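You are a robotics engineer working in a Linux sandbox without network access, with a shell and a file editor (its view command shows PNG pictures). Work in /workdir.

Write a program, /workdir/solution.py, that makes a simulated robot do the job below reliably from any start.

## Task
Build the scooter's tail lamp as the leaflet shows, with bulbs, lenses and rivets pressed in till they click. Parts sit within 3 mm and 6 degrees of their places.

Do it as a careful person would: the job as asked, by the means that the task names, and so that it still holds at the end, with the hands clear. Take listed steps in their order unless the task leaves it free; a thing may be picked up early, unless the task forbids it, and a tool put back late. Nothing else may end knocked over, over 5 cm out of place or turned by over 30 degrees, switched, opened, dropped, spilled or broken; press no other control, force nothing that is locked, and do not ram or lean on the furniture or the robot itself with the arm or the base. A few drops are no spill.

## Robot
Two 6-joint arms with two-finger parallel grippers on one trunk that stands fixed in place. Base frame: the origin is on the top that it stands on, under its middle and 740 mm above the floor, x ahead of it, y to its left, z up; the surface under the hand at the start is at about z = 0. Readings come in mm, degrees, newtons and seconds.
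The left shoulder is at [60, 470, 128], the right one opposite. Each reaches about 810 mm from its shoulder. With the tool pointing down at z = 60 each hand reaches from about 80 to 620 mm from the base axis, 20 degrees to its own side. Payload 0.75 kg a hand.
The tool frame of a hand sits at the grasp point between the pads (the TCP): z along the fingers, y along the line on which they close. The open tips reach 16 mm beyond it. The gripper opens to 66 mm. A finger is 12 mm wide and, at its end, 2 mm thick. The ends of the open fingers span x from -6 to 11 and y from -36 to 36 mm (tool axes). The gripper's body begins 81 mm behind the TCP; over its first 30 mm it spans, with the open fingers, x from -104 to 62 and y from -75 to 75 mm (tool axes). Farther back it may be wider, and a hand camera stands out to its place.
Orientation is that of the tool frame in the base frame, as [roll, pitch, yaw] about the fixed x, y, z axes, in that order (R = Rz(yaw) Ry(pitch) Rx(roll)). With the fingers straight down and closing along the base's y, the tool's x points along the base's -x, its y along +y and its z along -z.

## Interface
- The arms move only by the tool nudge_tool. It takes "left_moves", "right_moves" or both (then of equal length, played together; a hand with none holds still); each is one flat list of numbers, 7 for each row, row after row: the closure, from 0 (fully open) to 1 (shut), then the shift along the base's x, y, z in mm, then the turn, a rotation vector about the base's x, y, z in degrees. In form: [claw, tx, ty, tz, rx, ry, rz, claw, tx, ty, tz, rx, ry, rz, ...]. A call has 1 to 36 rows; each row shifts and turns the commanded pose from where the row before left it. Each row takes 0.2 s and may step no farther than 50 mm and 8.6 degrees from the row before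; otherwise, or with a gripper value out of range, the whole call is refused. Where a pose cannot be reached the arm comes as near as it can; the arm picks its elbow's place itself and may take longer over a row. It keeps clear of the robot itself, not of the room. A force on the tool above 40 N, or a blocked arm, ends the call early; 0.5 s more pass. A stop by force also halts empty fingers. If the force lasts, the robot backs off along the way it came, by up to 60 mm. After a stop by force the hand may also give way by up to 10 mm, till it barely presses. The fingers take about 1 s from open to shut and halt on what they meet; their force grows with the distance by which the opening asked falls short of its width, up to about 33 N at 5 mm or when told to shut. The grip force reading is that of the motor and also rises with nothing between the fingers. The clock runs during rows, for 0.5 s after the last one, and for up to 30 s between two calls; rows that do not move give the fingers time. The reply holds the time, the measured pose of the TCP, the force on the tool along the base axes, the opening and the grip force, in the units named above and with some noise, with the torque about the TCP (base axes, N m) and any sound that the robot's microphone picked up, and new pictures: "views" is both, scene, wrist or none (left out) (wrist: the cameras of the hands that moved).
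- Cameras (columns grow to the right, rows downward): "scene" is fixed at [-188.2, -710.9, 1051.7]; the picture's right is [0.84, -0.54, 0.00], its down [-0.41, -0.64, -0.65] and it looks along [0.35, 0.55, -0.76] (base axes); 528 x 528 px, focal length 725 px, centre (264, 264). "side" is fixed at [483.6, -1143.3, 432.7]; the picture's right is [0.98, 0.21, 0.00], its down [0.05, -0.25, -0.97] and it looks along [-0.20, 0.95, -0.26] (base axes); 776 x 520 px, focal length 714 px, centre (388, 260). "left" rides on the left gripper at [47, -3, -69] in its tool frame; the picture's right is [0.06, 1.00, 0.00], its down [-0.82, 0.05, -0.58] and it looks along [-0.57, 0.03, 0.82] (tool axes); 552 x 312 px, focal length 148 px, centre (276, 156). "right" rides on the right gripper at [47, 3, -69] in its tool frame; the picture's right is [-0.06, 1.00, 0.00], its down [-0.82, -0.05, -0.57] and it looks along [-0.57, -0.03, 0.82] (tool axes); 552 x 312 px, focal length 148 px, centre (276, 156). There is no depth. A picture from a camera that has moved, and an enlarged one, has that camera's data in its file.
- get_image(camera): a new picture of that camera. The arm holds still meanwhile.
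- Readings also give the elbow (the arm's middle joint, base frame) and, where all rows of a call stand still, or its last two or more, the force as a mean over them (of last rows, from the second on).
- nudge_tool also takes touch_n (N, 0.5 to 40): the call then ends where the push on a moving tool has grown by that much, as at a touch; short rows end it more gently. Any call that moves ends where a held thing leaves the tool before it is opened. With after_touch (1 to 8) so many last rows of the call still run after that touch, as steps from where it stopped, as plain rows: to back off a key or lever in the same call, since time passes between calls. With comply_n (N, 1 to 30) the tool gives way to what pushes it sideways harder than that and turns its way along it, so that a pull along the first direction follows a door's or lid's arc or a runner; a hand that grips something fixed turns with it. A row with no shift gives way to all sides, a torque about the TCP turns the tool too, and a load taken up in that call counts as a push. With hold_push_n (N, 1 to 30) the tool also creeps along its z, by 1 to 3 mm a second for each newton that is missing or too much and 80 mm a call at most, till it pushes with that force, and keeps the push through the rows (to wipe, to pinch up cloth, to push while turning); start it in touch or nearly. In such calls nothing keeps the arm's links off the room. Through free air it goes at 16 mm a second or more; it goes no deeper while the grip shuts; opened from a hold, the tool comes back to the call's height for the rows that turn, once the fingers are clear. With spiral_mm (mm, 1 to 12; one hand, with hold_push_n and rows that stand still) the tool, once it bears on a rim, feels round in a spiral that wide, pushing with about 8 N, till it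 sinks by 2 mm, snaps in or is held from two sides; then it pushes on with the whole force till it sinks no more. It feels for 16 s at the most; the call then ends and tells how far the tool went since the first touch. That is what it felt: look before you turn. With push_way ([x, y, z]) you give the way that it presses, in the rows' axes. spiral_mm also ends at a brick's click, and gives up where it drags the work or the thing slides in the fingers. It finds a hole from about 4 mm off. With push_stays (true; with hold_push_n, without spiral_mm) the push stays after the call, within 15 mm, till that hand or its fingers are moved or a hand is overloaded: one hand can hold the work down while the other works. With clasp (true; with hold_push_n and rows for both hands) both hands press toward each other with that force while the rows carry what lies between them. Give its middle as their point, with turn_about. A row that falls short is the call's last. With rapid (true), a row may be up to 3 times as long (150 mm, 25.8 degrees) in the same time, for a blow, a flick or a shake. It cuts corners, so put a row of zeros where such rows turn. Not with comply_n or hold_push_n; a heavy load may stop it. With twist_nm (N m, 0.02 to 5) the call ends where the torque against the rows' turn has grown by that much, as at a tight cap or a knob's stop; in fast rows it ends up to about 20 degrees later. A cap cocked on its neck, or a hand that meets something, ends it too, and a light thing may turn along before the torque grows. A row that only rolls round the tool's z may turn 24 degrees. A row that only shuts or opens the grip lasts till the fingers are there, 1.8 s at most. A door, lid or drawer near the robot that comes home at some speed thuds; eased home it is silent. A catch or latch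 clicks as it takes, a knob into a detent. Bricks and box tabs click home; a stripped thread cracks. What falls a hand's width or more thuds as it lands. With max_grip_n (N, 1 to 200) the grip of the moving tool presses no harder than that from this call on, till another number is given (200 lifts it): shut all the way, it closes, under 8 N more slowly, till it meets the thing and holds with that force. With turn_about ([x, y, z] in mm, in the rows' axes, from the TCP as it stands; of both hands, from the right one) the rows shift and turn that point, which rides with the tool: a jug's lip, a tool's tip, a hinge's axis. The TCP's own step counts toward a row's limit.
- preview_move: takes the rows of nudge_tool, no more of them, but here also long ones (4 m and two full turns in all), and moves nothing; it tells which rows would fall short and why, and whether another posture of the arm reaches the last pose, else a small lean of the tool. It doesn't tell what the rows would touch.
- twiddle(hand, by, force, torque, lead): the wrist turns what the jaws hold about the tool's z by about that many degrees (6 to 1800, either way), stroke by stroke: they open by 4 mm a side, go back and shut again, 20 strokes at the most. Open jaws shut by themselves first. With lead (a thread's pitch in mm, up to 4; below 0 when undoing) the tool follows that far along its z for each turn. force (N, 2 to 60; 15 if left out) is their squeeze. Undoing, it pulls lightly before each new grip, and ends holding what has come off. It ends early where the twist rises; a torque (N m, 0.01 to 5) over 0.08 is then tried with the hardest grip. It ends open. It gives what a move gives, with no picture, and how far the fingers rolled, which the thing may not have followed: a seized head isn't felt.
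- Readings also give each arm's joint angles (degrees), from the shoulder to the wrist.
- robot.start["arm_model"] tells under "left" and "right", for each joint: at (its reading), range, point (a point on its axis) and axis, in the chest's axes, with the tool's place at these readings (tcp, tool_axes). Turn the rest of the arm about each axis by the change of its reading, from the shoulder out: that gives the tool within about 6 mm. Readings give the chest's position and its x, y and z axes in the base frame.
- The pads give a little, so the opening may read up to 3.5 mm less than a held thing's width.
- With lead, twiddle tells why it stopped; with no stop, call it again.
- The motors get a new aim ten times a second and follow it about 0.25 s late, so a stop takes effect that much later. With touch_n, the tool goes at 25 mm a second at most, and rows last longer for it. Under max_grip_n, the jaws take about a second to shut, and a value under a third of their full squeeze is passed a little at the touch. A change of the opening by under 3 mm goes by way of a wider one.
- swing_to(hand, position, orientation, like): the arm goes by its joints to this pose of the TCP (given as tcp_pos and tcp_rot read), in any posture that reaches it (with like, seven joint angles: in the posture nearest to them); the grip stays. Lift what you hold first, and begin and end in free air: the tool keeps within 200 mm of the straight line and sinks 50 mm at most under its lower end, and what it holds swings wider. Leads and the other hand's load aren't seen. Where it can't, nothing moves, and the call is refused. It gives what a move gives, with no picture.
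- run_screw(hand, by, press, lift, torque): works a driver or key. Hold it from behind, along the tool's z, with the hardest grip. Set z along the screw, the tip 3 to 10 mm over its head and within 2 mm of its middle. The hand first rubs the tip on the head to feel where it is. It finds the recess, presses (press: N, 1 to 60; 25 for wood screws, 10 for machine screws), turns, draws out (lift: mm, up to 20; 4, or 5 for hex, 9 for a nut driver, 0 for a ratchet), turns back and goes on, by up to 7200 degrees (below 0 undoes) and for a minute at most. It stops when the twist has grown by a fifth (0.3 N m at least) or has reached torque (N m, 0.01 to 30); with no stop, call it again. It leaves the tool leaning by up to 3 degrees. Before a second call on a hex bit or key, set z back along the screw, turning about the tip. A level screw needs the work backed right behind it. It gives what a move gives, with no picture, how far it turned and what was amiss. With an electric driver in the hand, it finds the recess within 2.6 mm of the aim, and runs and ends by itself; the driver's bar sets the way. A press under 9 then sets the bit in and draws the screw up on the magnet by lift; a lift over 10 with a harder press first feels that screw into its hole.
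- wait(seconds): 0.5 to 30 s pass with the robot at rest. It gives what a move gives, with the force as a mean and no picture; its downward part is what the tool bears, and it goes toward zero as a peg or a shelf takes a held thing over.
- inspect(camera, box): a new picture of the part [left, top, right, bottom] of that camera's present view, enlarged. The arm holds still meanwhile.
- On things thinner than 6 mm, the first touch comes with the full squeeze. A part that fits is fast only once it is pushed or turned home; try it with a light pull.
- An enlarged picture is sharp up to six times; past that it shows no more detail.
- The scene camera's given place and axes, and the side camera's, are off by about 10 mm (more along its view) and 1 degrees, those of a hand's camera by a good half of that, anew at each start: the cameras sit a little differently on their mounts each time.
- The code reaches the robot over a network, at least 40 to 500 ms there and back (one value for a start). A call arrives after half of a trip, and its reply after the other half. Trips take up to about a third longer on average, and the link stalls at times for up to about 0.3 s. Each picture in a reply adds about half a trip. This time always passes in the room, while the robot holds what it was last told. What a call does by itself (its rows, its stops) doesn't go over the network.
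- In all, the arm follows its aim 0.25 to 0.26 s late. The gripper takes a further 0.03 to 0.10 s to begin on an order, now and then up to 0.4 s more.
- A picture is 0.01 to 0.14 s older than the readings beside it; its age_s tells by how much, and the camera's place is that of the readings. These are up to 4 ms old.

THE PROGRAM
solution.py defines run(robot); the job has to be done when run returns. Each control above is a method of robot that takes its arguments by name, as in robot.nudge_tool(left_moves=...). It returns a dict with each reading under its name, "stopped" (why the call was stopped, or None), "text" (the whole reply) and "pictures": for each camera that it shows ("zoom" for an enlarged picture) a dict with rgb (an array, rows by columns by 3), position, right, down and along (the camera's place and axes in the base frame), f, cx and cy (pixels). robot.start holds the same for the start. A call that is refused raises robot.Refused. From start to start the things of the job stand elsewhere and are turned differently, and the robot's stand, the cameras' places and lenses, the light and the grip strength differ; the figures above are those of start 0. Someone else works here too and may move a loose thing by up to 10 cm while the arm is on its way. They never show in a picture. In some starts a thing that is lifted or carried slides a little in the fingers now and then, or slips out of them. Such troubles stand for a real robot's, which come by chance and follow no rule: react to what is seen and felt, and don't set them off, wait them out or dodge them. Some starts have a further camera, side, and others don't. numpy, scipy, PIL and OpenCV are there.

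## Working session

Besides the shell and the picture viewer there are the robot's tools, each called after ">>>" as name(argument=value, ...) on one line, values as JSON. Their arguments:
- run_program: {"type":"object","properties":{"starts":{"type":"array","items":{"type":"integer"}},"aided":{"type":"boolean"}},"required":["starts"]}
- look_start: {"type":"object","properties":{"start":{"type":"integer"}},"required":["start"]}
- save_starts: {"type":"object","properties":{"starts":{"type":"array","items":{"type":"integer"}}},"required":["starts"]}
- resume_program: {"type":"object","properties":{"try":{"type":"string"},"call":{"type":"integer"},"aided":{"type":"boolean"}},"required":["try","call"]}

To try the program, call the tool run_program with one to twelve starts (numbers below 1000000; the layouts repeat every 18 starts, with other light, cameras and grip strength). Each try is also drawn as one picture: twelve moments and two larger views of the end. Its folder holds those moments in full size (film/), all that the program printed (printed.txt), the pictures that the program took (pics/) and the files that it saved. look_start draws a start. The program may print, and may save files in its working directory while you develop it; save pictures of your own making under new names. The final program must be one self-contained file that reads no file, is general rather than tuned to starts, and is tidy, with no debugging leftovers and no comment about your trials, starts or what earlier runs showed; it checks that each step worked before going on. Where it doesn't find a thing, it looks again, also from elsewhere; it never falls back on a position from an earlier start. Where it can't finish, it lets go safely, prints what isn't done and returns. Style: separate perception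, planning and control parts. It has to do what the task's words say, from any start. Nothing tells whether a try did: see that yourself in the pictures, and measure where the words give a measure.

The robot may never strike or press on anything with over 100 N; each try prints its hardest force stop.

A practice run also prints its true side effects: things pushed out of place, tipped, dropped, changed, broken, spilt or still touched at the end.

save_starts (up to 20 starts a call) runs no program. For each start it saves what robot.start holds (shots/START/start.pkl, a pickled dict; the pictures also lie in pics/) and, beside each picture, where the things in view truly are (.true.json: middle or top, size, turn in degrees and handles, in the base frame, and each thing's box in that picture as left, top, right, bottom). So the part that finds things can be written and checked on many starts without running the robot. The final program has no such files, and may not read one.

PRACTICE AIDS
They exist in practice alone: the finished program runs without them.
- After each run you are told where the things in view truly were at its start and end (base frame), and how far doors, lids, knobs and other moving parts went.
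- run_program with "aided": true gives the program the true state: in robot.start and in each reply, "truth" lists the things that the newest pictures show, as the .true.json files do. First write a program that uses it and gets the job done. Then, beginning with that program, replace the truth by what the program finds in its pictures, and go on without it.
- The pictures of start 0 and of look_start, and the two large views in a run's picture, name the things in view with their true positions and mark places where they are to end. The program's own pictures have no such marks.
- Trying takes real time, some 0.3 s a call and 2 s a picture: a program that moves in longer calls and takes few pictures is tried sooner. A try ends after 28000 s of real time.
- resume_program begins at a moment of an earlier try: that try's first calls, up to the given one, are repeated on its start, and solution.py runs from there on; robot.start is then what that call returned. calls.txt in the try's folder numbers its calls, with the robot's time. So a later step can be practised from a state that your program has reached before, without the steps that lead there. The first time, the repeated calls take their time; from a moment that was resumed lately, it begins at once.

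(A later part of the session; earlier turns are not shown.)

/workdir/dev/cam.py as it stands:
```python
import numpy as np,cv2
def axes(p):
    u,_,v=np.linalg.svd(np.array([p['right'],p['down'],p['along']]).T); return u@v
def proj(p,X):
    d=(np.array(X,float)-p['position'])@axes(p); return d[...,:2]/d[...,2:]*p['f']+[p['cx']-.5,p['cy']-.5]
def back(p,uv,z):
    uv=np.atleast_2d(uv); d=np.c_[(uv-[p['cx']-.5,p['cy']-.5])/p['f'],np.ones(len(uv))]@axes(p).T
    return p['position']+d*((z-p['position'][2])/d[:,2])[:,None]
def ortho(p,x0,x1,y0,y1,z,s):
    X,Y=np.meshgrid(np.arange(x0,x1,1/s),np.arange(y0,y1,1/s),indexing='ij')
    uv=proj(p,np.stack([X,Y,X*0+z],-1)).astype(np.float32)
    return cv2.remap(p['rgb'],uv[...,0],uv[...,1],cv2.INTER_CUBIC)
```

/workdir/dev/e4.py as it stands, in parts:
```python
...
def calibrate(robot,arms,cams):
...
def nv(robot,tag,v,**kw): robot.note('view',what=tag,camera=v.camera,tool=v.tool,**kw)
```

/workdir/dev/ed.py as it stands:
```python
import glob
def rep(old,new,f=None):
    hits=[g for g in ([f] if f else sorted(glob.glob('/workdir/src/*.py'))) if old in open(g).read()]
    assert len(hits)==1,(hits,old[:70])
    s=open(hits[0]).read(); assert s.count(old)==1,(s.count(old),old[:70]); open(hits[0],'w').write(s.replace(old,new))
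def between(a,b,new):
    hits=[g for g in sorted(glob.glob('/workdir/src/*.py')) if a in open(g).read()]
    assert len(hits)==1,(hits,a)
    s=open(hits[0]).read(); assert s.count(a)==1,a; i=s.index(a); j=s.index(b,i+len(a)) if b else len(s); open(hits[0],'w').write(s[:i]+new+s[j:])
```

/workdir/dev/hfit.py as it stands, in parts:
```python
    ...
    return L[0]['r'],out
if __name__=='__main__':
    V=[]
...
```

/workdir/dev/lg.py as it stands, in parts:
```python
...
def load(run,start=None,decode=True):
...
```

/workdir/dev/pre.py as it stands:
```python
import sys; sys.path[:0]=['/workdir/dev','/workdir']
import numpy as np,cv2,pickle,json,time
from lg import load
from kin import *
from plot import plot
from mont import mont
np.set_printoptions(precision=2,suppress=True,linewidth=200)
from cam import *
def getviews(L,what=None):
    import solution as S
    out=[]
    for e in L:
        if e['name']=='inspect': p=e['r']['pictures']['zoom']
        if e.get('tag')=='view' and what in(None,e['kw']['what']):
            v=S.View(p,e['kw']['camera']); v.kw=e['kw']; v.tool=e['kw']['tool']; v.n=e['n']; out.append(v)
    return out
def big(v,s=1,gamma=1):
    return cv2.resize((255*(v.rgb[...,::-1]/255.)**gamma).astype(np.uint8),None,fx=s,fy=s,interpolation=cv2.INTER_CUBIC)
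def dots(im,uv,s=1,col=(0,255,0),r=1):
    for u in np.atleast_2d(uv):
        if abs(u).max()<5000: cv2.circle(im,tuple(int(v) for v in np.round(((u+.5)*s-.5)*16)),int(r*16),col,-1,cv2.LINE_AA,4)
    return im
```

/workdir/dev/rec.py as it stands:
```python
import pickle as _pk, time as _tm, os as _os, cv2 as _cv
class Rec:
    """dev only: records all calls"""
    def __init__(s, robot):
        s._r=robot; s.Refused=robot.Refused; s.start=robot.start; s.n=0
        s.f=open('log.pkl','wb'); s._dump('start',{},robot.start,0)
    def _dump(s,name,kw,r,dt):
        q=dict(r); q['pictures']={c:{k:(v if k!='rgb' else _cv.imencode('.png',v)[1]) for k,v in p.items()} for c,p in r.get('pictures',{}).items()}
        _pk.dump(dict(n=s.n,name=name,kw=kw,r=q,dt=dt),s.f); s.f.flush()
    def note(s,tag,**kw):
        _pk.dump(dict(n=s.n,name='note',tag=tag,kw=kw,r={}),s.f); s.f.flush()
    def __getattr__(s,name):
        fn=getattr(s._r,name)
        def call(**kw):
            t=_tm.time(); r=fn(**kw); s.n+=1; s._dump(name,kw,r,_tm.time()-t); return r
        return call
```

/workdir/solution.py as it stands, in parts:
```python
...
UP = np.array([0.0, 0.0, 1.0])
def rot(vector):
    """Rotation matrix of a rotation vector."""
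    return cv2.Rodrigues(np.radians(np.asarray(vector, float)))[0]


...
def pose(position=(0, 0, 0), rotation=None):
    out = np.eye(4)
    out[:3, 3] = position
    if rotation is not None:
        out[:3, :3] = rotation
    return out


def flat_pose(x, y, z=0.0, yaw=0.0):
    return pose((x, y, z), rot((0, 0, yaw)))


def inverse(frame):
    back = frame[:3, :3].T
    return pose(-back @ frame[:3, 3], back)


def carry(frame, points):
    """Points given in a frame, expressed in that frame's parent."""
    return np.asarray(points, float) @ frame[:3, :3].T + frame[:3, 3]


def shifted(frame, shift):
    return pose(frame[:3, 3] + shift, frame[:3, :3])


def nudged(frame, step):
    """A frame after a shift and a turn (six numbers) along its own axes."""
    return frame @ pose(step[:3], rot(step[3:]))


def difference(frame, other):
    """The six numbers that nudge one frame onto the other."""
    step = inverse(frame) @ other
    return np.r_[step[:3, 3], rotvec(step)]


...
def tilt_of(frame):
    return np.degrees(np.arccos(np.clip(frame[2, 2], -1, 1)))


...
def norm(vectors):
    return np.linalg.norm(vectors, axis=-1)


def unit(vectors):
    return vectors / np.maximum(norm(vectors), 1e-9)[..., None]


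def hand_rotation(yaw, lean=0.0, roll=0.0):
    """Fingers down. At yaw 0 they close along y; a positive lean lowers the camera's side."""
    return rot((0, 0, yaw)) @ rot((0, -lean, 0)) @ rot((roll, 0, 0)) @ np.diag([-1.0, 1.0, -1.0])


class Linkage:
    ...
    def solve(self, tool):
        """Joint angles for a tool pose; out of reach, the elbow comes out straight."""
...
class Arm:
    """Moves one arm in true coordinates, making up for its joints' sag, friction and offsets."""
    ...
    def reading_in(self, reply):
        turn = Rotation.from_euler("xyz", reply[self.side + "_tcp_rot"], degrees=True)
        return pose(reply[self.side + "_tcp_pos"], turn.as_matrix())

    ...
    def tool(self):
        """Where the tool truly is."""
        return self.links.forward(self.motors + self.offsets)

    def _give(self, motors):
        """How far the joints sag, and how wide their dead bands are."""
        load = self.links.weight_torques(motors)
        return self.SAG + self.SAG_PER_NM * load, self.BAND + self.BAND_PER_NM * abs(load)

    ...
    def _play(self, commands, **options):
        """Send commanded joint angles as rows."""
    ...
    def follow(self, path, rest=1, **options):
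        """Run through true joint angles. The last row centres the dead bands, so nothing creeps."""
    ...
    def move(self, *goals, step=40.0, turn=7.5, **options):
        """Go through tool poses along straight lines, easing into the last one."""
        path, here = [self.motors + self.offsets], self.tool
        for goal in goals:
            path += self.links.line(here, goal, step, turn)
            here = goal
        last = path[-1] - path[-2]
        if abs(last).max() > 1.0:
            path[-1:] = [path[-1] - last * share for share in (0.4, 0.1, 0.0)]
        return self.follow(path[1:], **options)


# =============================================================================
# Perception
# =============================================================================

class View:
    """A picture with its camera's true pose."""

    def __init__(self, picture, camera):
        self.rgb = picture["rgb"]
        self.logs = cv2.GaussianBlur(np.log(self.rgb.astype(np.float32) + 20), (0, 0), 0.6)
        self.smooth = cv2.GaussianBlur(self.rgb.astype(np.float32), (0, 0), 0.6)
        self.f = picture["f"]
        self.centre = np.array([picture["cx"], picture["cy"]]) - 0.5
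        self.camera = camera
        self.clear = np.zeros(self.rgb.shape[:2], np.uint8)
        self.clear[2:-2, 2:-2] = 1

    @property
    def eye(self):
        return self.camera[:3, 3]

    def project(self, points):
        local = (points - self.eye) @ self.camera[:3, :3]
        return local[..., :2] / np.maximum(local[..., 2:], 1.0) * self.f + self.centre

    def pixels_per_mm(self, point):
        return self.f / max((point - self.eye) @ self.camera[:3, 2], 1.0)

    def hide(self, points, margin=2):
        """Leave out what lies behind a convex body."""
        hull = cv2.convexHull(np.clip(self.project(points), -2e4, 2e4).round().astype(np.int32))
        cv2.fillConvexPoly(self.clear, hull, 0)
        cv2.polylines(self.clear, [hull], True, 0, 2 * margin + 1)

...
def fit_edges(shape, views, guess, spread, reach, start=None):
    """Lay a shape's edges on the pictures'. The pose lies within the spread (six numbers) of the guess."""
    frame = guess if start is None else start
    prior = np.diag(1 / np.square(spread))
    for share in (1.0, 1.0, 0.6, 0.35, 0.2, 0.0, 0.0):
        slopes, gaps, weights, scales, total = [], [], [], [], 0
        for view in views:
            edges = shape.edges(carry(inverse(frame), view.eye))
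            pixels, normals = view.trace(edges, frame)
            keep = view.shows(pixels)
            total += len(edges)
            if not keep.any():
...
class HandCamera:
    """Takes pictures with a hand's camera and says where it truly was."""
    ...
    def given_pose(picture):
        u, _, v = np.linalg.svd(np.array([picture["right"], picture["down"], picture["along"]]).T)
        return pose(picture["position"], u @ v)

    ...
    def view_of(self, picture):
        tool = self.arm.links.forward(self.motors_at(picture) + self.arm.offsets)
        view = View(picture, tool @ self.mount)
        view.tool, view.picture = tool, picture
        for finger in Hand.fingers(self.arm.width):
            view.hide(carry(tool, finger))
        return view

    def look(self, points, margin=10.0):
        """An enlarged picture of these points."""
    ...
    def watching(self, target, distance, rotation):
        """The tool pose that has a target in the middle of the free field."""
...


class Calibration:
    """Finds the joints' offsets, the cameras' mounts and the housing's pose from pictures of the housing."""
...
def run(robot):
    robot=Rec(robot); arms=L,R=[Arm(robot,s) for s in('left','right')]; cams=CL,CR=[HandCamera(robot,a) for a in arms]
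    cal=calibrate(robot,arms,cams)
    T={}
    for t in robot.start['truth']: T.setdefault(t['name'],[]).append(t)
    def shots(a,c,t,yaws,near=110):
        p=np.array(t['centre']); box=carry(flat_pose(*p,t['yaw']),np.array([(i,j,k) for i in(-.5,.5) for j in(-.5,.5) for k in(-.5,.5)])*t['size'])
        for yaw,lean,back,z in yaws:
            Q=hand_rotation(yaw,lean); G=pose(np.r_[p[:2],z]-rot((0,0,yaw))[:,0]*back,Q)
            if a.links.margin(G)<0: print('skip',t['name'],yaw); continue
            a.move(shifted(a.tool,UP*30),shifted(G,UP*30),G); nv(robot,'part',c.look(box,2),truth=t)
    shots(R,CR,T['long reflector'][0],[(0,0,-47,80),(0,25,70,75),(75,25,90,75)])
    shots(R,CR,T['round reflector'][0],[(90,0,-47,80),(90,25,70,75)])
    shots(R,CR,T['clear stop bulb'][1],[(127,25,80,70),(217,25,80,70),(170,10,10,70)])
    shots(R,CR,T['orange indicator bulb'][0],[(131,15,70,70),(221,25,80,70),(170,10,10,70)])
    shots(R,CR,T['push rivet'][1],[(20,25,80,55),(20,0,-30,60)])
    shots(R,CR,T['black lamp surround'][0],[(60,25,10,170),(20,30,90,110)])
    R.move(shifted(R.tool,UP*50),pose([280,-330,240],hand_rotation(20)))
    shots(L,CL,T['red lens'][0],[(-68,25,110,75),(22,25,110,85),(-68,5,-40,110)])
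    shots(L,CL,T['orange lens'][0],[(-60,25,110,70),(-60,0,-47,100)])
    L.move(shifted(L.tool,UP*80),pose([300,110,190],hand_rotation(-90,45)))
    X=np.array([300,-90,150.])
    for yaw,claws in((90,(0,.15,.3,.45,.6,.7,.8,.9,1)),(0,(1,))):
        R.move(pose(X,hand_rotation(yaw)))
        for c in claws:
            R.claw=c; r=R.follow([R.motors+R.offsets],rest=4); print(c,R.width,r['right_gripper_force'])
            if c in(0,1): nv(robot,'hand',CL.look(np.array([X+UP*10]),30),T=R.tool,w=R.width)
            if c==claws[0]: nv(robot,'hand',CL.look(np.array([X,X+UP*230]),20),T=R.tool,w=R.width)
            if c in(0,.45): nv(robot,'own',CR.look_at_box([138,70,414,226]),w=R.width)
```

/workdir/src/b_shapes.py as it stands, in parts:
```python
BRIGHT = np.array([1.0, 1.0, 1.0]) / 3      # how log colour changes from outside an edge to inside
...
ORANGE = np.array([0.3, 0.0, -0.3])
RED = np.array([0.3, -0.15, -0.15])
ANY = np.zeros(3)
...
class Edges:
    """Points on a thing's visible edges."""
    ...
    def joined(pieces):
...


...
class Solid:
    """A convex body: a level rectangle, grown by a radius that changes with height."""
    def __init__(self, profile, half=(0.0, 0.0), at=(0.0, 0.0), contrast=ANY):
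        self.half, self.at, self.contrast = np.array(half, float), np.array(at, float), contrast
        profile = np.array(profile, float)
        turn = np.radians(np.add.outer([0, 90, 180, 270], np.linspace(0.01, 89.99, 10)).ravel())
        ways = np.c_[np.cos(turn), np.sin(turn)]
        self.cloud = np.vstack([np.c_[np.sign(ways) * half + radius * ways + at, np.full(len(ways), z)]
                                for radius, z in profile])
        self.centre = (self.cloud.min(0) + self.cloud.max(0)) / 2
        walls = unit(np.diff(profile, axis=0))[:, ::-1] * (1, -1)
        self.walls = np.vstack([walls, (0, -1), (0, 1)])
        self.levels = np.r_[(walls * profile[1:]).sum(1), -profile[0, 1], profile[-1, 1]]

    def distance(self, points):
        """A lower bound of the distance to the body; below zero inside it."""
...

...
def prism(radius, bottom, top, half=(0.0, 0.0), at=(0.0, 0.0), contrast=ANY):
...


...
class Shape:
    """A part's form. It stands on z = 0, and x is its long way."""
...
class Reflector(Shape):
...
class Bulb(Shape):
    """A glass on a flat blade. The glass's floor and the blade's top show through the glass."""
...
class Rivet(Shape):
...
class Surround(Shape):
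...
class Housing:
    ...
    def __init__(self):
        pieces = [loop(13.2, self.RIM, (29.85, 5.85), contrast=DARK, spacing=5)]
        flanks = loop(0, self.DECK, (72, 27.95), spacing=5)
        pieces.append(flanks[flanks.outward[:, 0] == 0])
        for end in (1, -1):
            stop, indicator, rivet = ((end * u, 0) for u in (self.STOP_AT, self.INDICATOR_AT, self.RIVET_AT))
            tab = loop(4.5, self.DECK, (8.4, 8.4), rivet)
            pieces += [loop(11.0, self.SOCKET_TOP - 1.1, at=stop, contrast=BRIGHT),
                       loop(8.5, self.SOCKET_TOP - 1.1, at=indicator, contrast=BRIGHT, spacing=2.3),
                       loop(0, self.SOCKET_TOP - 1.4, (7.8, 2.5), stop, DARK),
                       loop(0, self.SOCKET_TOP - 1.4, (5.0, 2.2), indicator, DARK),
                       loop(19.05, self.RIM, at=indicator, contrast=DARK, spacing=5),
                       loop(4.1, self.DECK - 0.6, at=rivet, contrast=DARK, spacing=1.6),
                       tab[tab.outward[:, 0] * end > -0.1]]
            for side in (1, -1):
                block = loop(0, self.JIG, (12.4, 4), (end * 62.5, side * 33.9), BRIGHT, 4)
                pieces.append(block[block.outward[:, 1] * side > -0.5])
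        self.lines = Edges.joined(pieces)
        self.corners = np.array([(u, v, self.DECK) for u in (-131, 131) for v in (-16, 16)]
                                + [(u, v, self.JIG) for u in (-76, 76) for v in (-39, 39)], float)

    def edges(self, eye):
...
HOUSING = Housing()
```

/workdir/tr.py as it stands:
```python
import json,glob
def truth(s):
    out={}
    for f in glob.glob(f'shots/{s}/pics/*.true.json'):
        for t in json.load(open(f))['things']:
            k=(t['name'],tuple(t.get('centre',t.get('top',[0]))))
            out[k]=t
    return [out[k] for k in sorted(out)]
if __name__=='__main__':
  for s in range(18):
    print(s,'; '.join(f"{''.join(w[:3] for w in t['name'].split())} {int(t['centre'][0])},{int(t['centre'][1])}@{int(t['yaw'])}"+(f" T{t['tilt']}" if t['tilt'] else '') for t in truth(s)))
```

View /workdir/v/a.png

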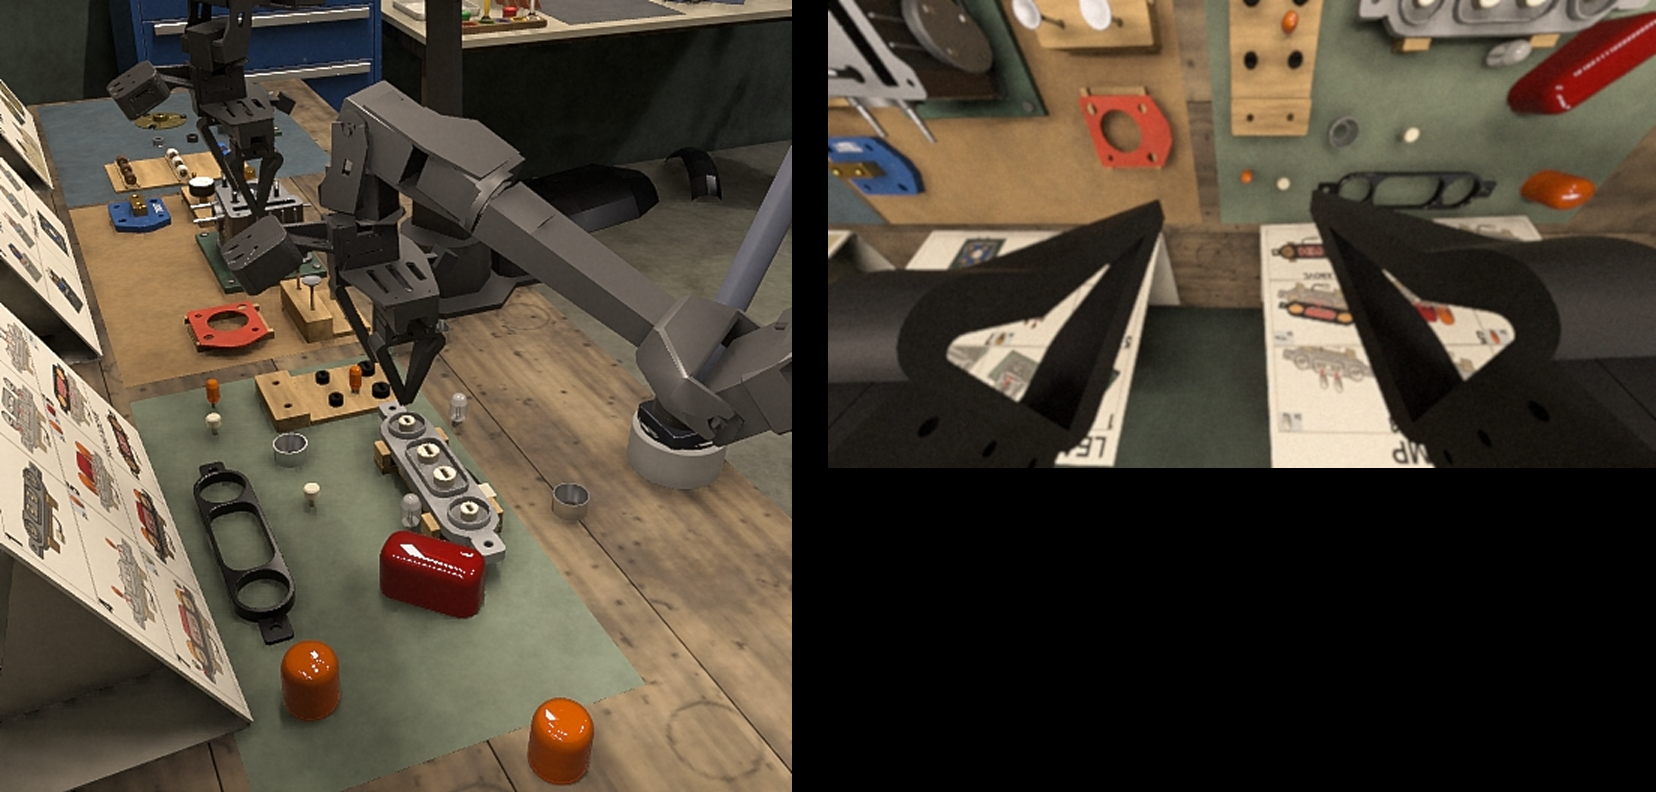

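```bash
cd /workdir && cat >> src/b_shapes.py <<'EOF'
def lens(radius, shoulder, crown, half, contrast):
    turn = np.linspace(0, np.pi / 2, 7)
    dome = np.c_[crown + (radius - crown) * np.cos(turn), shoulder + (48 - shoulder) * np.sin(turn)]
    return Shape(Solid([(radius, 0), *dome], half, contrast=contrast))


@dataclass(eq=False)
class Kind:
    name: str
    shape: Shape
    period: float       # it looks the same after this turn; 0 if it is round
    tips_at: float      # how high on it the fingertips go
    seat: float         # the height of its foot when it is home
    mouth: float        # the height of its foot when it begins to go in
    clicks: bool

    @property
    def width(self):
        return self.shape.size[1]

    @property
    def oblong(self):
        return self.shape.size[0] > 1.2 * self.width


LONG_REFLECTOR = Kind("long reflector", Reflector(12, (30, 6), (-20, 20), 12.0, 2.4, 19.8, 1.1),
                      180, 11.0, 32.5, 44.0, False)
ROUND_REFLECTOR = Kind("round reflector", Reflector(18, (0, 0), (0,), 9.25, 2.6, 19.8, 1.1),
                       0, 11.0, 32.5, 44.0, False)
CLEAR_BULB = Kind("clear bulb", Bulb([(8.17, 10), (10, 14.7), (10, 31.4), (7.5, 38), (5.9, 39.65), (2, 40.95)],
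                                     (7.6, 2.37), ANY, BRIGHT), 180, 18.0, 34.0, 44.0, True)
ORANGE_BULB = Kind("orange bulb", Bulb([(6.14, 9.1), (7.5, 13.8), (7.5, 29.1), (5.74, 33.8), (4.85, 35), (1.5, 36)],
                                       (4.93, 2.05), ORANGE, np.array([0.5, 0, 0])), 180, 16.0, 35.0, 44.0, True)
RED_LENS = Kind("red lens", lens(16.2, 35.5, 4.0, (30.7, 6.6), RED), 180, 17.0, 32.5, 41.0, True)
ORANGE_LENS = Kind("orange lens", lens(23.0, 33.8, 15.0, (0, 0), ORANGE), 0, 17.0, 32.5, 41.0, True)
SURROUND = Kind("surround", Surround(28.3, 13.0, 4.0, 24.1, 18.3, 48.3, 4.8), 180, 2.5, 32.5, 70.0, False)
RIVET = Kind("rivet", Rivet(8, 13.9, 22.5, 24, 6.46, 3.83, 2.5), 0, 15.5, 22.5, 32.5, True)


class Hand:
    """The gripper's form, in tool axes."""
    PAD = np.array([2.5, 0.0, 9.0])
    # A finger's cross sections: z, then from and to in x, then from and to in y beyond the opening.
    SECTIONS = np.array([(-62, -28, 25, 4, 26), (-52, -32, 31, 4, 26), (-35, -24, 20, 3, 23.5),
                         (-20, -17.4, 16.1, 2, 18), (0, -8.5, 11, 0.8, 9.5), (16, -2.5, 7.5, 0, 2)])
    # Rail, camera, motor and wrist: the lowest and the highest corner of each.
    BLOCKS = (((-35, -75, -111), (32, 75, -81)), ((30, -24, -100), (64, 24, -64)),
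              ((-110, -24, -140), (-35, 24, -86)), ((-45, -40, -240), (32, 40, -111)))

    def __init__(self):
        heights = np.r_[np.arange(16, -20, -3), np.arange(-20, -82, -8)]
        sections = np.array([np.interp(heights, self.SECTIONS[:, 0], column) for column in self.SECTIONS.T]).T
        self.finger = np.array([(x, y, z) for z, x0, x1, y0, y1 in sections
                                for x in np.linspace(x0, x1, 5) for y in (y0, y1)])
        faces = []
        for low, high in self.BLOCKS:
            ticks = [np.linspace(a, b, int((b - a) / 14) + 2) for a, b in zip(low, high)]
            grid = np.stack(np.meshgrid(*ticks), -1).reshape(-1, 3)
            faces.append(grid[((grid == low) | (grid == high)).any(1)])
        self.body = np.vstack(faces)

    def fingers(self, opening):
        return [(self.finger + (0, opening / 2, 0)) * (1, side, 1) for side in (1, -1)]

    def points(self, opening):
        return np.vstack([*self.fingers(opening), self.body])


HAND = Hand()


EOF
cat > /tmp/p.py <<'EOF'
from ed import *
rep("Hand.fingers(self.arm.width)","HAND.fingers(self.arm.width)")
rep("view.hide(carry(tool, finger))","view.hide(carry(tool, finger[finger[:, 2] > -55]))")
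rep('''The pose lies within the spread (six numbers) of the guess."""
    frame = guess if start is None else start
    prior = np.diag(1 / np.square(spread))''','''The spread (six numbers, or six nudges) says how sure the guess is."""
    frame = guess if start is None else start
    spread = np.diag(spread) if np.ndim(spread) == 1 else spread
    prior = np.linalg.inv(spread.T @ spread)''')
rep('''        return self.follow(path[1:], **options)
''','''        return self.follow(path[1:], **options)

    def settle(self, goal, point, tolerance, tries=5):
        """Correct until a point that rides with the tool is as good as where the goal has it."""
        for _ in range(tries):
            miss = carry(goal, point) - carry(self.tool, point)
            if norm(miss * (1, 1, 0.6)) < tolerance:
                return True
            here = self.motors + self.offsets
            self.follow([here + (self.links.solve(goal) - here) * share for share in (0.5, 0.85)])
        return False

    def set_opening(self, opening, **options):
        self.claw = float(np.clip((self.OPENING - opening) / 66.7, 0, 1)) if opening else 1.0
        self._play([self.links.solve(self.command)] * 3, **options)

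    def press(self, goal, point, *forces):
        """Aim at a pose, and on top of that push a point that rides with the tool down, force by force."""
        q = self.links.solve(goal)
        sag, band = self._give(q - self.offsets)
        torques = [self.links.torques(q, -force * UP, carry(goal, point)) for force in forces]
        return self._play([q - self.offsets - sag + torque / self.STIFFNESS + band * np.tanh(torque / 0.5)
                           for torque in torques])
''')
EOF
./py /tmp/p.py
cat > src/f_plan.py <<'EOF'
# =============================================================================
# Planning
# =============================================================================

@dataclass(eq=False)
class Part:
    kind: Kind
    frame: np.ndarray
    home: bool = False

    @property
    def centre(self):
        return carry(self.frame, self.kind.shape.centre)

    @property
    def cloud(self):
        return carry(self.frame, self.kind.shape.cloud)


class Bench:
    """What stands where, and how much room a hand has."""

    def __init__(self, housing):
        self.housing = housing
        self.parts = []
        self.fixed = [(pose(), prism(48, 0, 70)), (pose(), prism(32, 0, 600))]
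        self.fixed += [(housing, solid) for solid in HOUSING.solids]

    def seat(self, kind, place):
        return self.housing @ pose((place, 0, kind.seat))

    def bodies(self, but=None):
        return self.fixed + [(part.frame, solid) for part in self.parts if part is not but
                             for solid in part.kind.shape.solids]

    def room(self, points, but=None, enough=30.0):
        """The distance from some points to the nearest thing."""
        least = enough
        for frame, solid in self.bodies(but):
            near = points[norm(points - carry(frame, solid.centre)) < solid.radius + least]
            if len(near):
                least = min(least, solid.distance(carry(inverse(frame), near)).min())
        return least


@dataclass
class Grasp:
    arm: Arm
    hold: np.ndarray      # the tool's pose in the part's frame
    goal: np.ndarray      # where the part goes
    opening: float
    cost: float


def upright_hold(kind, yaw, lean):
    height = kind.tips_at + 7 * np.cos(np.radians(lean)) + 5 * abs(np.sin(np.radians(lean)))
    return pose(height * UP, hand_rotation(yaw, lean)) @ pose(-Hand.PAD)


def pose_cost(bench, arm, tool, opening, but):
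    """How awkward a tool pose is; infinite if it is out of reach or in something's way."""
    q = arm.links.solve(tool)
    margin = arm.links.margin(tool)
    if margin < 3 or arm.links.margin(shifted(tool, 45 * UP)) < 0:
        return np.inf
    room = bench.room(carry(tool, HAND.points(opening)), but, 12.0)
    if room < 0.8:
        return np.inf
    return 12 / room - 1 + (max(0, 25 - margin) / 12) ** 2 + (q[3] / 40) ** 2 + (q[5] / 110) ** 2


def plan_grasp(bench, arms, part, goal):
    """The handiest way to take a part from where it is to a goal, or None."""
    kind, best = part.kind, None
    yaws = np.arange(0, 360, 180 if kind.oblong else 15)
    opening = min(kind.width + 14, Arm.OPENING)
    for arm in arms:
        for lean in (10, 0, 20, 30, -10, -20, 40):
            base = ((lean - 10) / 14) ** 2
            if best and base > best.cost:
                continue
            holds = [upright_hold(kind, yaw, lean) for yaw in yaws]
            take = np.array([pose_cost(bench, arm, part.frame @ hold, opening, part) for hold in holds])
            if np.isinf(take).all():
                continue
            put = np.array([pose_cost(bench, arm, goal @ hold, kind.width + 6, part) for hold in holds])
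            turns = yaws[None] - yaws[:, None]
            costs = np.where(turns % (kind.period or 1) == 0, base + take[:, None] + put[None], np.inf)
            i, j = np.unravel_index(costs.argmin(), costs.shape)
            if costs[i, j] < (best.cost if best else np.inf):
                best = Grasp(arm, holds[i], goal @ flat_pose(0, 0, 0, turns[i, j]), opening, costs[i, j])
    return best


EOF
cat > /tmp/p.py <<'EOF'
from ed import *
rep('''        walls = unit(np.diff''','''        self.radius = norm(self.cloud - self.centre).max()
        walls = unit(np.diff''')
rep('''        self.lines = Edges.joined(pieces)
''','''        self.lines = Edges.joined(pieces)
        self.solids = [prism(28, 0, self.DECK, (76, 0)), prism(4.5, 0, self.DECK, (125.5, 8.4)),
                       prism(21, 0, self.RIM, (76, 0)), prism(1, 0, self.JIG, (74, 37))]
''')
EOF
./py /tmp/p.py
sed -i '1,3d' dev/e4.py; head -2 dev/e4.py
cat > dev/e5.py <<'EOF'
def f1(v): return ' '.join(f'{x:.1f}' for x in np.atleast_1d(v))
def in_hand_spread(held,kind,loose=1.0):
    pad=inverse(held)@pose(Hand.PAD)
    rows=[difference(pose(),pad@nudged(pose(),s*1e-3)@inverse(pad))*1e3 for s in np.diag([2*loose,.4,2*loose,1,5*loose,1])]
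    return np.vstack(rows+[[0,0,0,0,0,3. if kind.period and not kind.oblong else .01]])
def spy(robot,p,tag,size=70):
    for cam in ('side','scene'):
        if cam in robot.start['pictures']:
            P=robot.start['pictures'][cam]; v=View(P,HandCamera.given_pose(P)); u=v.project(p); h=size*v.pixels_per_mm(p)
            robot.inspect(camera=cam,box=[float(x) for x in(u[0]-h,u[1]-h,u[0]+h,u[1]+h)]); robot.note('spy',what=tag); return
def do(robot,bench,arms,cams,kind,place,last):
    seat=bench.seat(kind,place)
    opts=[(g,p) for p in bench.parts if p.kind is kind and not p.home for g in [plan_grasp(bench,arms,p,seat)] if g]
    if not opts: robot.note('log',s=f'{kind.name} no plan'); return last
    g,p=min(opts,key=lambda o:o[0].cost); a=g.arm; c=cams[arms.index(a)]
    def log(*s): robot.note('log',s=' '.join(str(x) for x in s))
    log('==',kind.name,place,a.side,f1(g.cost),'q',f1(a.links.solve(p.frame@g.hold)),'->',f1(a.links.solve(g.goal@g.hold)))
    if last and last is not a: last.move(shifted(last.tool,UP*30),pose([250,last.sign*380,220],hand_rotation(-last.sign*20)))
    def high(T,z=125): 
        G=shifted(T,UP*max(0,z-T[2,3]))
        return G
    a.claw=(66-g.opening)/66.7
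    up=kind.shape.size[2]-kind.tips_at+22
    T=shifted(p.frame@g.hold,UP*up); a.move(high(a.tool),high(T),T)
    v=c.look(p.cloud,8); f=fit_edges(kind.shape,[v],p.frame,(3,3,.3,.01,.01,3 if kind.period else .01),3); nv(robot,'pick',v,kind=kind.name,frame=f.frame,w=a.width)
    log('seen',f1(difference(p.frame,f.frame)),f'{f.support:.2f} {f.shown:.2f}'); p.frame=f.frame
    T=p.frame@g.hold; a.move(shifted(T,UP*(up-10)),T,step=15); ok=a.settle(T,Hand.PAD,.8)
    log('at',ok,f1(difference(T,a.tool))); a.set_opening(0,max_grip_n=20); held=inverse(a.tool)@p.frame; log('w',a.width)
    a.move(shifted(a.tool,UP*10),step=5); a.move(high(a.tool))
    def inhand(held,tag):
        v=c.look(carry(a.tool@held,kind.shape.cloud),4); f=fit_edges(kind.shape,[v],v.tool@held,in_hand_spread(held,kind),2.5); nv(robot,tag,v,kind=kind.name,frame=f.frame,w=a.width)
        h=inverse(v.tool)@f.frame; log(tag,f1(difference(pose(Hand.PAD),h@inverse(held)@pose(Hand.PAD))),f'{f.support:.2f} {f.shown:.2f} w',a.width); return h
    held=inhand(held,'held'); foot=held[:3,3]
    def at(h): return shifted(g.goal,UP*h)@inverse(held)
    def st(tag): d=difference(g.goal,a.tool@held); log(tag,f1(d),'F',f1(a.force),a.sounds); a.sounds=[]; return d
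    depth=kind.mouth-kind.seat; top={SURROUND:58,RED_LENS:52,ORANGE_LENS:48,RIVET:24}.get(kind,26)
    a.move(high(at(top)),at(top)); st('hover')
    v=c.look(carry(bench.housing,HOUSING.corners),0)
    for q in bench.parts:
        if q.home: v.hide(q.cloud)
    v.hide(carry(v.tool@held,kind.shape.cloud))
    f=fit_edges(HOUSING,[v],bench.housing,(1,1,.5,.2,.2,.3),2); nv(robot,'hover',v,kind=kind.name,frame=f.frame,w=a.width); log('housing',f1(difference(seat,f.frame@inverse(bench.housing)@seat)),f'{f.support:.2f} {f.shown:.2f}')
    for k in range(4):
        a.move(at(depth+2),step=8); st('above'); a.settle(at(depth+2),foot,.5); st('settled')
        a.move(at(depth-4.5),step=1.5); d=st('probe')
        if d[2]<depth-2.5: break
        if k==0: spy(robot,seat[:3,3]+UP*20,kind.name+' stuck')
    a.move(at(0),step=3); d=st('down')
    for F in ((2,5,8,12,16,20,25) if kind.clicks else (2,4)):
        r=a.press(at(max(d[2]-1,0)),foot,F-2,F-1,F,F,F); cl='click' in a.sounds; d=st(f'press{F}')
        if cl: log(r['text']); break
    a.press(a.tool,foot,F*.6,F*.3,0,0); st('relaxed'); held=inhand(held,'seated'); st('final')
    a.set_opening(min(66,kind.width+7)); st('open'); a.move(shifted(a.tool,UP*up),step=10)
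    p.frame=g.goal; p.home=True
    v=c.look(p.cloud,12); f=fit_edges(kind.shape,[v],p.frame,(1,1,2,2,2,2 if kind.period else .01),2); nv(robot,'after',v,kind=kind.name,frame=f.frame,w=a.width); log('after',f1(difference(p.frame,f.frame)),f'{f.support:.2f}')
    return a
KN={'long reflector':LONG_REFLECTOR,'round reflector':ROUND_REFLECTOR,'clear stop bulb':CLEAR_BULB,'orange indicator bulb':ORANGE_BULB,'red lens':RED_LENS,'orange lens':ORANGE_LENS,'black lamp surround':SURROUND,'push rivet':RIVET}
def run(robot):
    robot=Rec(robot); arms=L,R=[Arm(robot,s) for s in('left','right')]; cams=[HandCamera(robot,a) for a in arms]
    cal=calibrate(robot,arms,cams); bench=Bench(cal.housing)
    for t in robot.start['truth']:
        if t['name'] in KN: bench.parts.append(Part(KN[t['name']],flat_pose(t['centre'][0],t['centre'][1],t['foot_top_z'][0],t['yaw'])))
    p=[p for p in bench.parts if p.kind is SURROUND][0]; R.move(cams[1].watching(p.centre,250,hand_rotation(45,20))); v=cams[1].look(p.cloud); f=fit_edges(SURROUND.shape,[v],p.frame,(5,5,.1,.01,.01,1),7)
    off=(f.frame-p.frame)[:3,3]; print(len(bench.parts),f1(off),f.support)
    for p in bench.parts: p.frame=shifted(p.frame,off)
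    last=R
    for kind,place in [(LONG_REFLECTOR,0),(ROUND_REFLECTOR,-76),(ROUND_REFLECTOR,76),(CLEAR_BULB,20),(CLEAR_BULB,-20),(ORANGE_BULB,76),(ORANGE_BULB,-76),(ORANGE_LENS,-76),(RED_LENS,0),(ORANGE_LENS,76),(SURROUND,0),(RIVET,117),(RIVET,-117)]:
        try: last=do(robot,bench,arms,cams,kind,place,last)
        except Stopped as e: print('stopped',kind.name,e); break
    last.move(shifted(last.tool,UP*50),pose([250,last.sign*380,220],hand_rotation(-last.sign*20)))
EOF
cat src/[a-f]_*.py dev/rec.py dev/e4.py dev/e5.py > solution.py
cat > /tmp/t.py <<'EOF'
from pre import *
from solution import *
from tr import truth
class R: start=pickle.load(open('shots/0/start.pkl','rb'))
arms=[Arm(R,s) for s in('left','right')]
b=Bench(flat_pose(265,-40,0,90))
for t in truth(0):
    if t['name'] in KN: b.parts.append(Part(KN[t['name']],flat_pose(t['centre'][0],t['centre'][1],t['foot_top_z'][0],t['yaw'])))
print(len(HAND.points(10)))
for kind,place in [(LONG_REFLECTOR,0),(ROUND_REFLECTOR,-76),(ROUND_REFLECTOR,76),(CLEAR_BULB,20),(CLEAR_BULB,-20),(ORANGE_BULB,76),(ORANGE_BULB,-76),(ORANGE_LENS,-76),(RED_LENS,0),(ORANGE_LENS,76),(SURROUND,0),(RIVET,117),(RIVET,-117)]:
    t=time.time();seat=b.seat(kind,place)
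    opts=[(g,p) for p in b.parts if p.kind is kind and not p.home for g in [plan_grasp(b,arms,p,seat)] if g]
    if not opts: print(kind.name,'none'); continue
    g,p=min(opts,key=lambda o:o[0].cost); a=g.arm
    print(kind.name,a.side,f1(g.cost),a.links.solve(p.frame@g.hold).round(),a.links.solve(g.goal@g.hold).round(),round(180-tilt_of(g.hold)),round(time.time()-t,1)); p.frame=g.goal;p.home=True
EOF
./py /tmp/t.py
```

```text
CAL=[(260,0,5,-12),(200,-30,15,0),(220,-60,12,0),(200,-125,5,12),(190,-180,10,15),(150,-10,28,0),(200,45,0,-10),(290,0,5,-35),(140,0,0,-5),(180,0,-22,-15)]
def calibrate(robot,arms,cams):
1120
long reflector left 4.3 [-79.  49.  62.   7.  62. -38.] [-67.  48.  56.  -4.  66.  25.] 10 0.1
round reflector right 4.3 [86. 53. 54.  0. 73. 10.] [60. 28. 89.  0. 63. -0.] 0 1.1
round reflector left 3.8 [-45.  34.  87.  -0.  49.   0.] [-65.  34.  80.   1.  56.  -6.] 10 0.4
clear bulb none
clear bulb none
orange bulb none
orange bulb none
orange lens left 1.3 [-33.  27. 100.  -1.  33.   3.] [-70.  56.  42.  -2.  62.   5.] 20 0.5
red lens left 1.5 [-50.  10. 121.  13.  49. -99.] [-67.  48.  56.  -4.  67.  25.] 10 0.0
orange lens left 1.2 [-61.  42.  73.  11.  62. -74.] [-65.  34.  79.   1.  57.  -6.] 10 0.4
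surround right 3.1 [ 40.  53.  56.   9.  65. -57.] [ 63.  35.  81.   6.  56. -30.] 10 0.0
rivet right 7.3 [24. 28. 96. -1. 46.  5.] [ 68.  57.  42.   4.  72. -23.] 10 0.9
rivet right 7.1 [48. 38. 80. -2. 52.  8.] [ 55.  18. 106.   5.  47. -23.] 10 0.6
```

```bash
cd /workdir && cat > /tmp/p.py <<'EOF'
from ed import *
between("    def room(self, points","@dataclass\nclass Grasp",'''    def room(self, points, but=None, enough=12.0):
        """The distance from some points to each thing, as far as it matters."""
        gaps = [enough]
        low, high = points.min(0), points.max(0)
        for frame, solid in self.bodies(but):
            centre = carry(frame, solid.centre)
            if norm(np.clip(centre, low, high) - centre) < solid.radius + enough:
                near = points[norm(points - centre) < solid.radius + enough]
                gaps.append(solid.distance(carry(inverse(frame), near)).min(initial=enough))
        return np.array(gaps)


''')
rep('''but, 12.0)
    if room < 0.8:''','''but)
    if room.min() < 0.8:''')
rep("return 12 / room - 1 +","return (12 / room - 1).sum() +")
rep("180, 18.0, 34.0","180, 19.5, 34.0"); rep("180, 16.0, 35.0","180, 18.5, 35.0")
EOF
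./py /tmp/p.py; cat src/[a-f]_*.py dev/rec.py dev/e4.py dev/e5.py > solution.py; ./py /tmp/t.py | grep bulb
cat > dev/show.py <<'EOF'
import sys; from lg import load
a=sys.argv; L=load(a[1],a[2] if a[2]!='-' else None,False); lo=int(a[3]) if len(a)>3 else 0; hi=int(a[4]) if len(a)>4 else 1e9
for e in L:
    if e.get('tag')=='log' and lo<=e['n']<=hi: print(e['n'],e['kw']['s'][:400])
EOF
```

```text
clear bulb right 9.4 [ 74.  12. 118.   9.  42. -46.] [68. 37. 73. -7. 62. 41.] 10 1.3
clear bulb right 10.1 [56. 34. 85. -8. 53. 42.] [67. 32. 82. -9. 60. 56.] 10 0.6
orange bulb left 9.2 [-64.  25. 101.   0.  45.  -2.] [-67.  35.  77.   7.  60. -40.] 10 1.0
orange bulb right 9.8 [ 66.  -3. 134.   0.  48. -34.] [60. 27. 88.  0. 64. 45.] 0 0.3
```

>>> run_program(starts=[0], aided=true)

```text
start 0: the program crashed; ended at 97 s after 48 calls; force stops 0; side effects: none; picture: runs/008_start0/film.png
truly, at the start (base frame, mm): long reflector middle [185.0, -54.0, 10.0], turned 137.0 degrees; round reflector middle [95.0, 58.0, 10.0], turned 16.0 degrees; round reflector middle [388.0, 143.0, 10.0], turned -45.0 degrees; black lamp surround middle [462.0, -99.0, 7.0], turned -86.0 degrees; clear stop bulb middle [129.0, -155.0, 21.0], turned -7.0 degrees; clear stop bulb middle [332.0, -98.0, 21.0], turned 94.0 degrees; orange indicator bulb middle [236.0, 104.0, 19.0], turned -123.0 degrees; orange indicator bulb middle [146.0, -280.0, 19.0], turned -5.0 degrees; red lens middle [266.0, 278.0, 24.0], turned -140.0 degrees; orange lens middle [324.0, 57.0, 24.0], turned 53.0 degrees; orange lens middle [434.0, 224.0, 24.0], turned -140.0 degrees; push rivet middle [389.0, -112.0, 12.0], turned -4.0 degrees; push rivet middle [450.0, -298.0, 12.0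], turned -175.0 degrees; large lapped valve middle [274.0, -405.0, 40.0], turned -90.0 degrees; bulb board middle [303.0, -255.0, 10.0], turned -90.0 degrees; red rubber seal middle [380.0, -433.0, 14.0], turned -90.0 degrees
truly, at the end (base frame, mm): long reflector middle [185.0, -54.0, 10.0], turned 137.0 degrees; round reflector middle [95.0, 58.0, 10.0], turned 16.0 degrees; round reflector middle [388.0, 143.0, 10.0], turned -45.0 degrees; black lamp surround middle [462.0, -99.0, 7.0], turned -86.0 degrees; clear stop bulb middle [129.0, -155.0, 21.0], turned -7.0 degrees; clear stop bulb middle [332.0, -98.0, 21.0], turned 94.0 degrees; orange indicator bulb middle [236.0, 104.0, 19.0], turned -123.0 degrees; orange indicator bulb middle [146.0, -280.0, 19.0], turned -5.0 degrees; red lens middle [266.0, 278.0, 24.0], turned -140.0 degrees; orange lens middle [324.0, 57.0, 24.0], turned 53.0 degrees; orange lens middle [434.0, 224.0, 24.0], turned -140.0 degrees; push rivet middle [389.0, -112.0, 12.0], turned -4.0 degrees; push rivet middle [450.0, -298.0, 12.0], turned -175.0 degrees; bulb board middle [303.0, -255.0, 10.0], turned -90.0 degrees; piston box middle [275.0, 460.0, 25.0], turned -86.0 degrees; tail lamp leaflet middle [640.0, 30.0, 133.0], turned -93.0 degrees
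13 -0.6 -3.1 -0.1 0.919732441471572
Traceback (most recent call last):
  File "solution.py", line 1039, in run
    try: last=do(robot,bench,arms,cams,kind,place,last)
              ~~^^^^^^^^^^^^^^^^^^^^^^^^^^^^^^^^^^^^^^^
  File "solution.py", line 988, in do
    log('==',kind.name,place,a.side,f1(g.cost),'q',f1(a.links.solve(p.frame@g.hold)),'->',f1(a.links.solve(g.goal@g.hold)))
    ~~~^^^^^^^^^^^^^^^^^^^^^^^^^^^^^^^^^^^^^^^^^^^^^^^^^^^^^^^^^^^^^^^^^^^^^^^^^^^^^^^^^^^^^^^^^^^^^^^^^^^^^^^^^^^^^^^^^^^^
  File "solution.py", line 987, in log
    def log(*s): robot.note('log',s=' '.join(str(x) for x in s))
                 ~~~~~~~~~~^^^^^^^^^^^^^^^^^^^^^^^^^^^^^^^^^^^^^
TypeError: Rec.note() got multiple values for argument 's'
```

```bash
cd /workdir && sed -i 's/def note(s,tag,\*\*kw)/def note(s,tag,\/,**kw)/' dev/rec.py && cat > dev/fake.py <<'EOF'
from pre import *
import solution as S
class Fake:
    class Refused(Exception): pass
    def __init__(s,n,aided=True):
        from tr import truth
        s.start=pickle.load(open(f'shots/{n}/start.pkl','rb')); s.start['truth']=truth(n); s.r=dict(s.start); s.r['stopped']=None; s.r['text']=''
        s.T={k:S.pose(s.start[k+'_tcp_pos'],S.Rotation.from_euler('xyz',s.start[k+'_tcp_rot'],degrees=True).as_matrix()) for k in('left','right')}
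        s.M={k:S.inverse(s.T[k])@S.HandCamera.given_pose(s.start['pictures'][k]) for k in s.T}
    def pic(s,k):
        p=dict(s.start['pictures'][k])
        if k in s.T: C=s.T[k]@s.M[k]; p.update(position=C[:3,3],right=C[:3,0],down=C[:3,1],along=C[:3,2])
        return p
    def rep(s):
        r=dict(s.r)
        for k,T in s.T.items(): r[k+'_tcp_pos']=T[:3,3]; r[k+'_tcp_rot']=S.Rotation.from_matrix(T[:3,:3]).as_euler('xyz',degrees=True)
        r['pictures']={k:s.pic(k) for k in s.T}; return r
    def nudge_tool(s,**kw):
        json.dumps(kw)
        for k in s.T:
            for row in np.reshape(kw.get(k+'_moves',[]),(-1,7)): s.T[k]=S.pose(s.T[k][:3,3]+row[1:4],S.rot(row[4:])@s.T[k][:3,:3])
        return s.rep()
    def swing_to(s,**kw): return s.rep()
    def wait(s,**kw): return s.rep()
    def inspect(s,camera,box): json.dumps(box); return dict(pictures=dict(zoom=s.pic(camera)))
if __name__=='__main__':
    import os
    def cal(robot,arms,cams):
        c=S.Calibration(cams); c.housing=S.flat_pose(265,-40,0,90); return c
    S.calibrate=cal; F=Fake(int(sys.argv[1])); os.chdir('/tmp'); S.run(F); print('ran')
EOF
cat src/[a-f]_*.py dev/rec.py dev/e4.py dev/e5.py > solution.py; ./py dev/fake.py 0
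```

```text
13 0.8 3.1 0.0 0.09491525423728814
ran
```

>>> run_program(starts=[0], aided=true)

```text
start 0: the program ran to its end; ended at 692 s after 410 calls; force stops 0; side effects: none; picture: runs/009_start0/film.png
truly, at the start (base frame, mm): long reflector middle [185.0, -54.0, 10.0], turned 137.0 degrees; round reflector middle [95.0, 58.0, 10.0], turned 16.0 degrees; round reflector middle [388.0, 143.0, 10.0], turned -45.0 degrees; black lamp surround middle [462.0, -99.0, 7.0], turned -86.0 degrees; clear stop bulb middle [129.0, -155.0, 21.0], turned -7.0 degrees; clear stop bulb middle [332.0, -98.0, 21.0], turned 94.0 degrees; orange indicator bulb middle [236.0, 104.0, 19.0], turned -123.0 degrees; orange indicator bulb middle [146.0, -280.0, 19.0], turned -5.0 degrees; red lens middle [266.0, 278.0, 24.0], turned -140.0 degrees; orange lens middle [324.0, 57.0, 24.0], turned 53.0 degrees; orange lens middle [434.0, 224.0, 24.0], turned -140.0 degrees; push rivet middle [389.0, -112.0, 12.0], turned -4.0 degrees; push rivet middle [450.0, -298.0, 12.0], turned -175.0 degrees; large lapped valve middle [274.0, -405.0, 40.0], turned -90.0 degrees; bulb board middle [303.0, -255.0, 10.0], turned -90.0 degrees; red rubber seal middle [380.0, -433.0, 14.0], turned -90.0 degrees
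truly, at the end (base frame, mm): long reflector middle [263.0, -40.0, 44.0], turned 90.0 degrees; round reflector middle [70.0, 136.0, 10.0], turned 14.0 degrees; round reflector middle [263.0, 37.0, 44.0], turned -64.0 degrees; black lamp surround middle [263.0, -40.0, 41.0], turned -90.0 degrees; clear stop bulb middle [263.0, -20.0, 57.0], turned -90.0 degrees; clear stop bulb middle [263.0, -60.0, 57.0], turned 90.0 degrees; orange indicator bulb middle [263.0, 36.0, 55.0], turned -90.0 degrees; orange indicator bulb middle [263.0, -116.0, 55.0], turned -90.0 degrees; red lens middle [263.0, -40.0, 58.0], turned 90.0 degrees; orange lens middle [263.0, -116.0, 58.0], turned 73.0 degrees; orange lens middle [263.0, 36.0, 58.0], turned 180.0 degrees; push rivet middle [263.0, -157.0, 37.0], turned 45.0 degrees; push rivet middle [263.0, 77.0, 37.0], turned -105.0 degrees; large lapped valve middle [274.0, -405.0, 40.0], turned -90.0 degrees; small lapped valve middle [274.0, -465.0, 40.0], turned -90.0 degrees; hollow dowel middle [225.0, -405.0, 18.0], turned -90.0 degrees
truly, parts that move: brown carton right top flap turns from 90 (shut) to 0 (open) degrees: -0 at the start, -0 to -0 on the way, -0 at the end
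13 -0.8 -3.0 -0.0 0.9292929292929293
```

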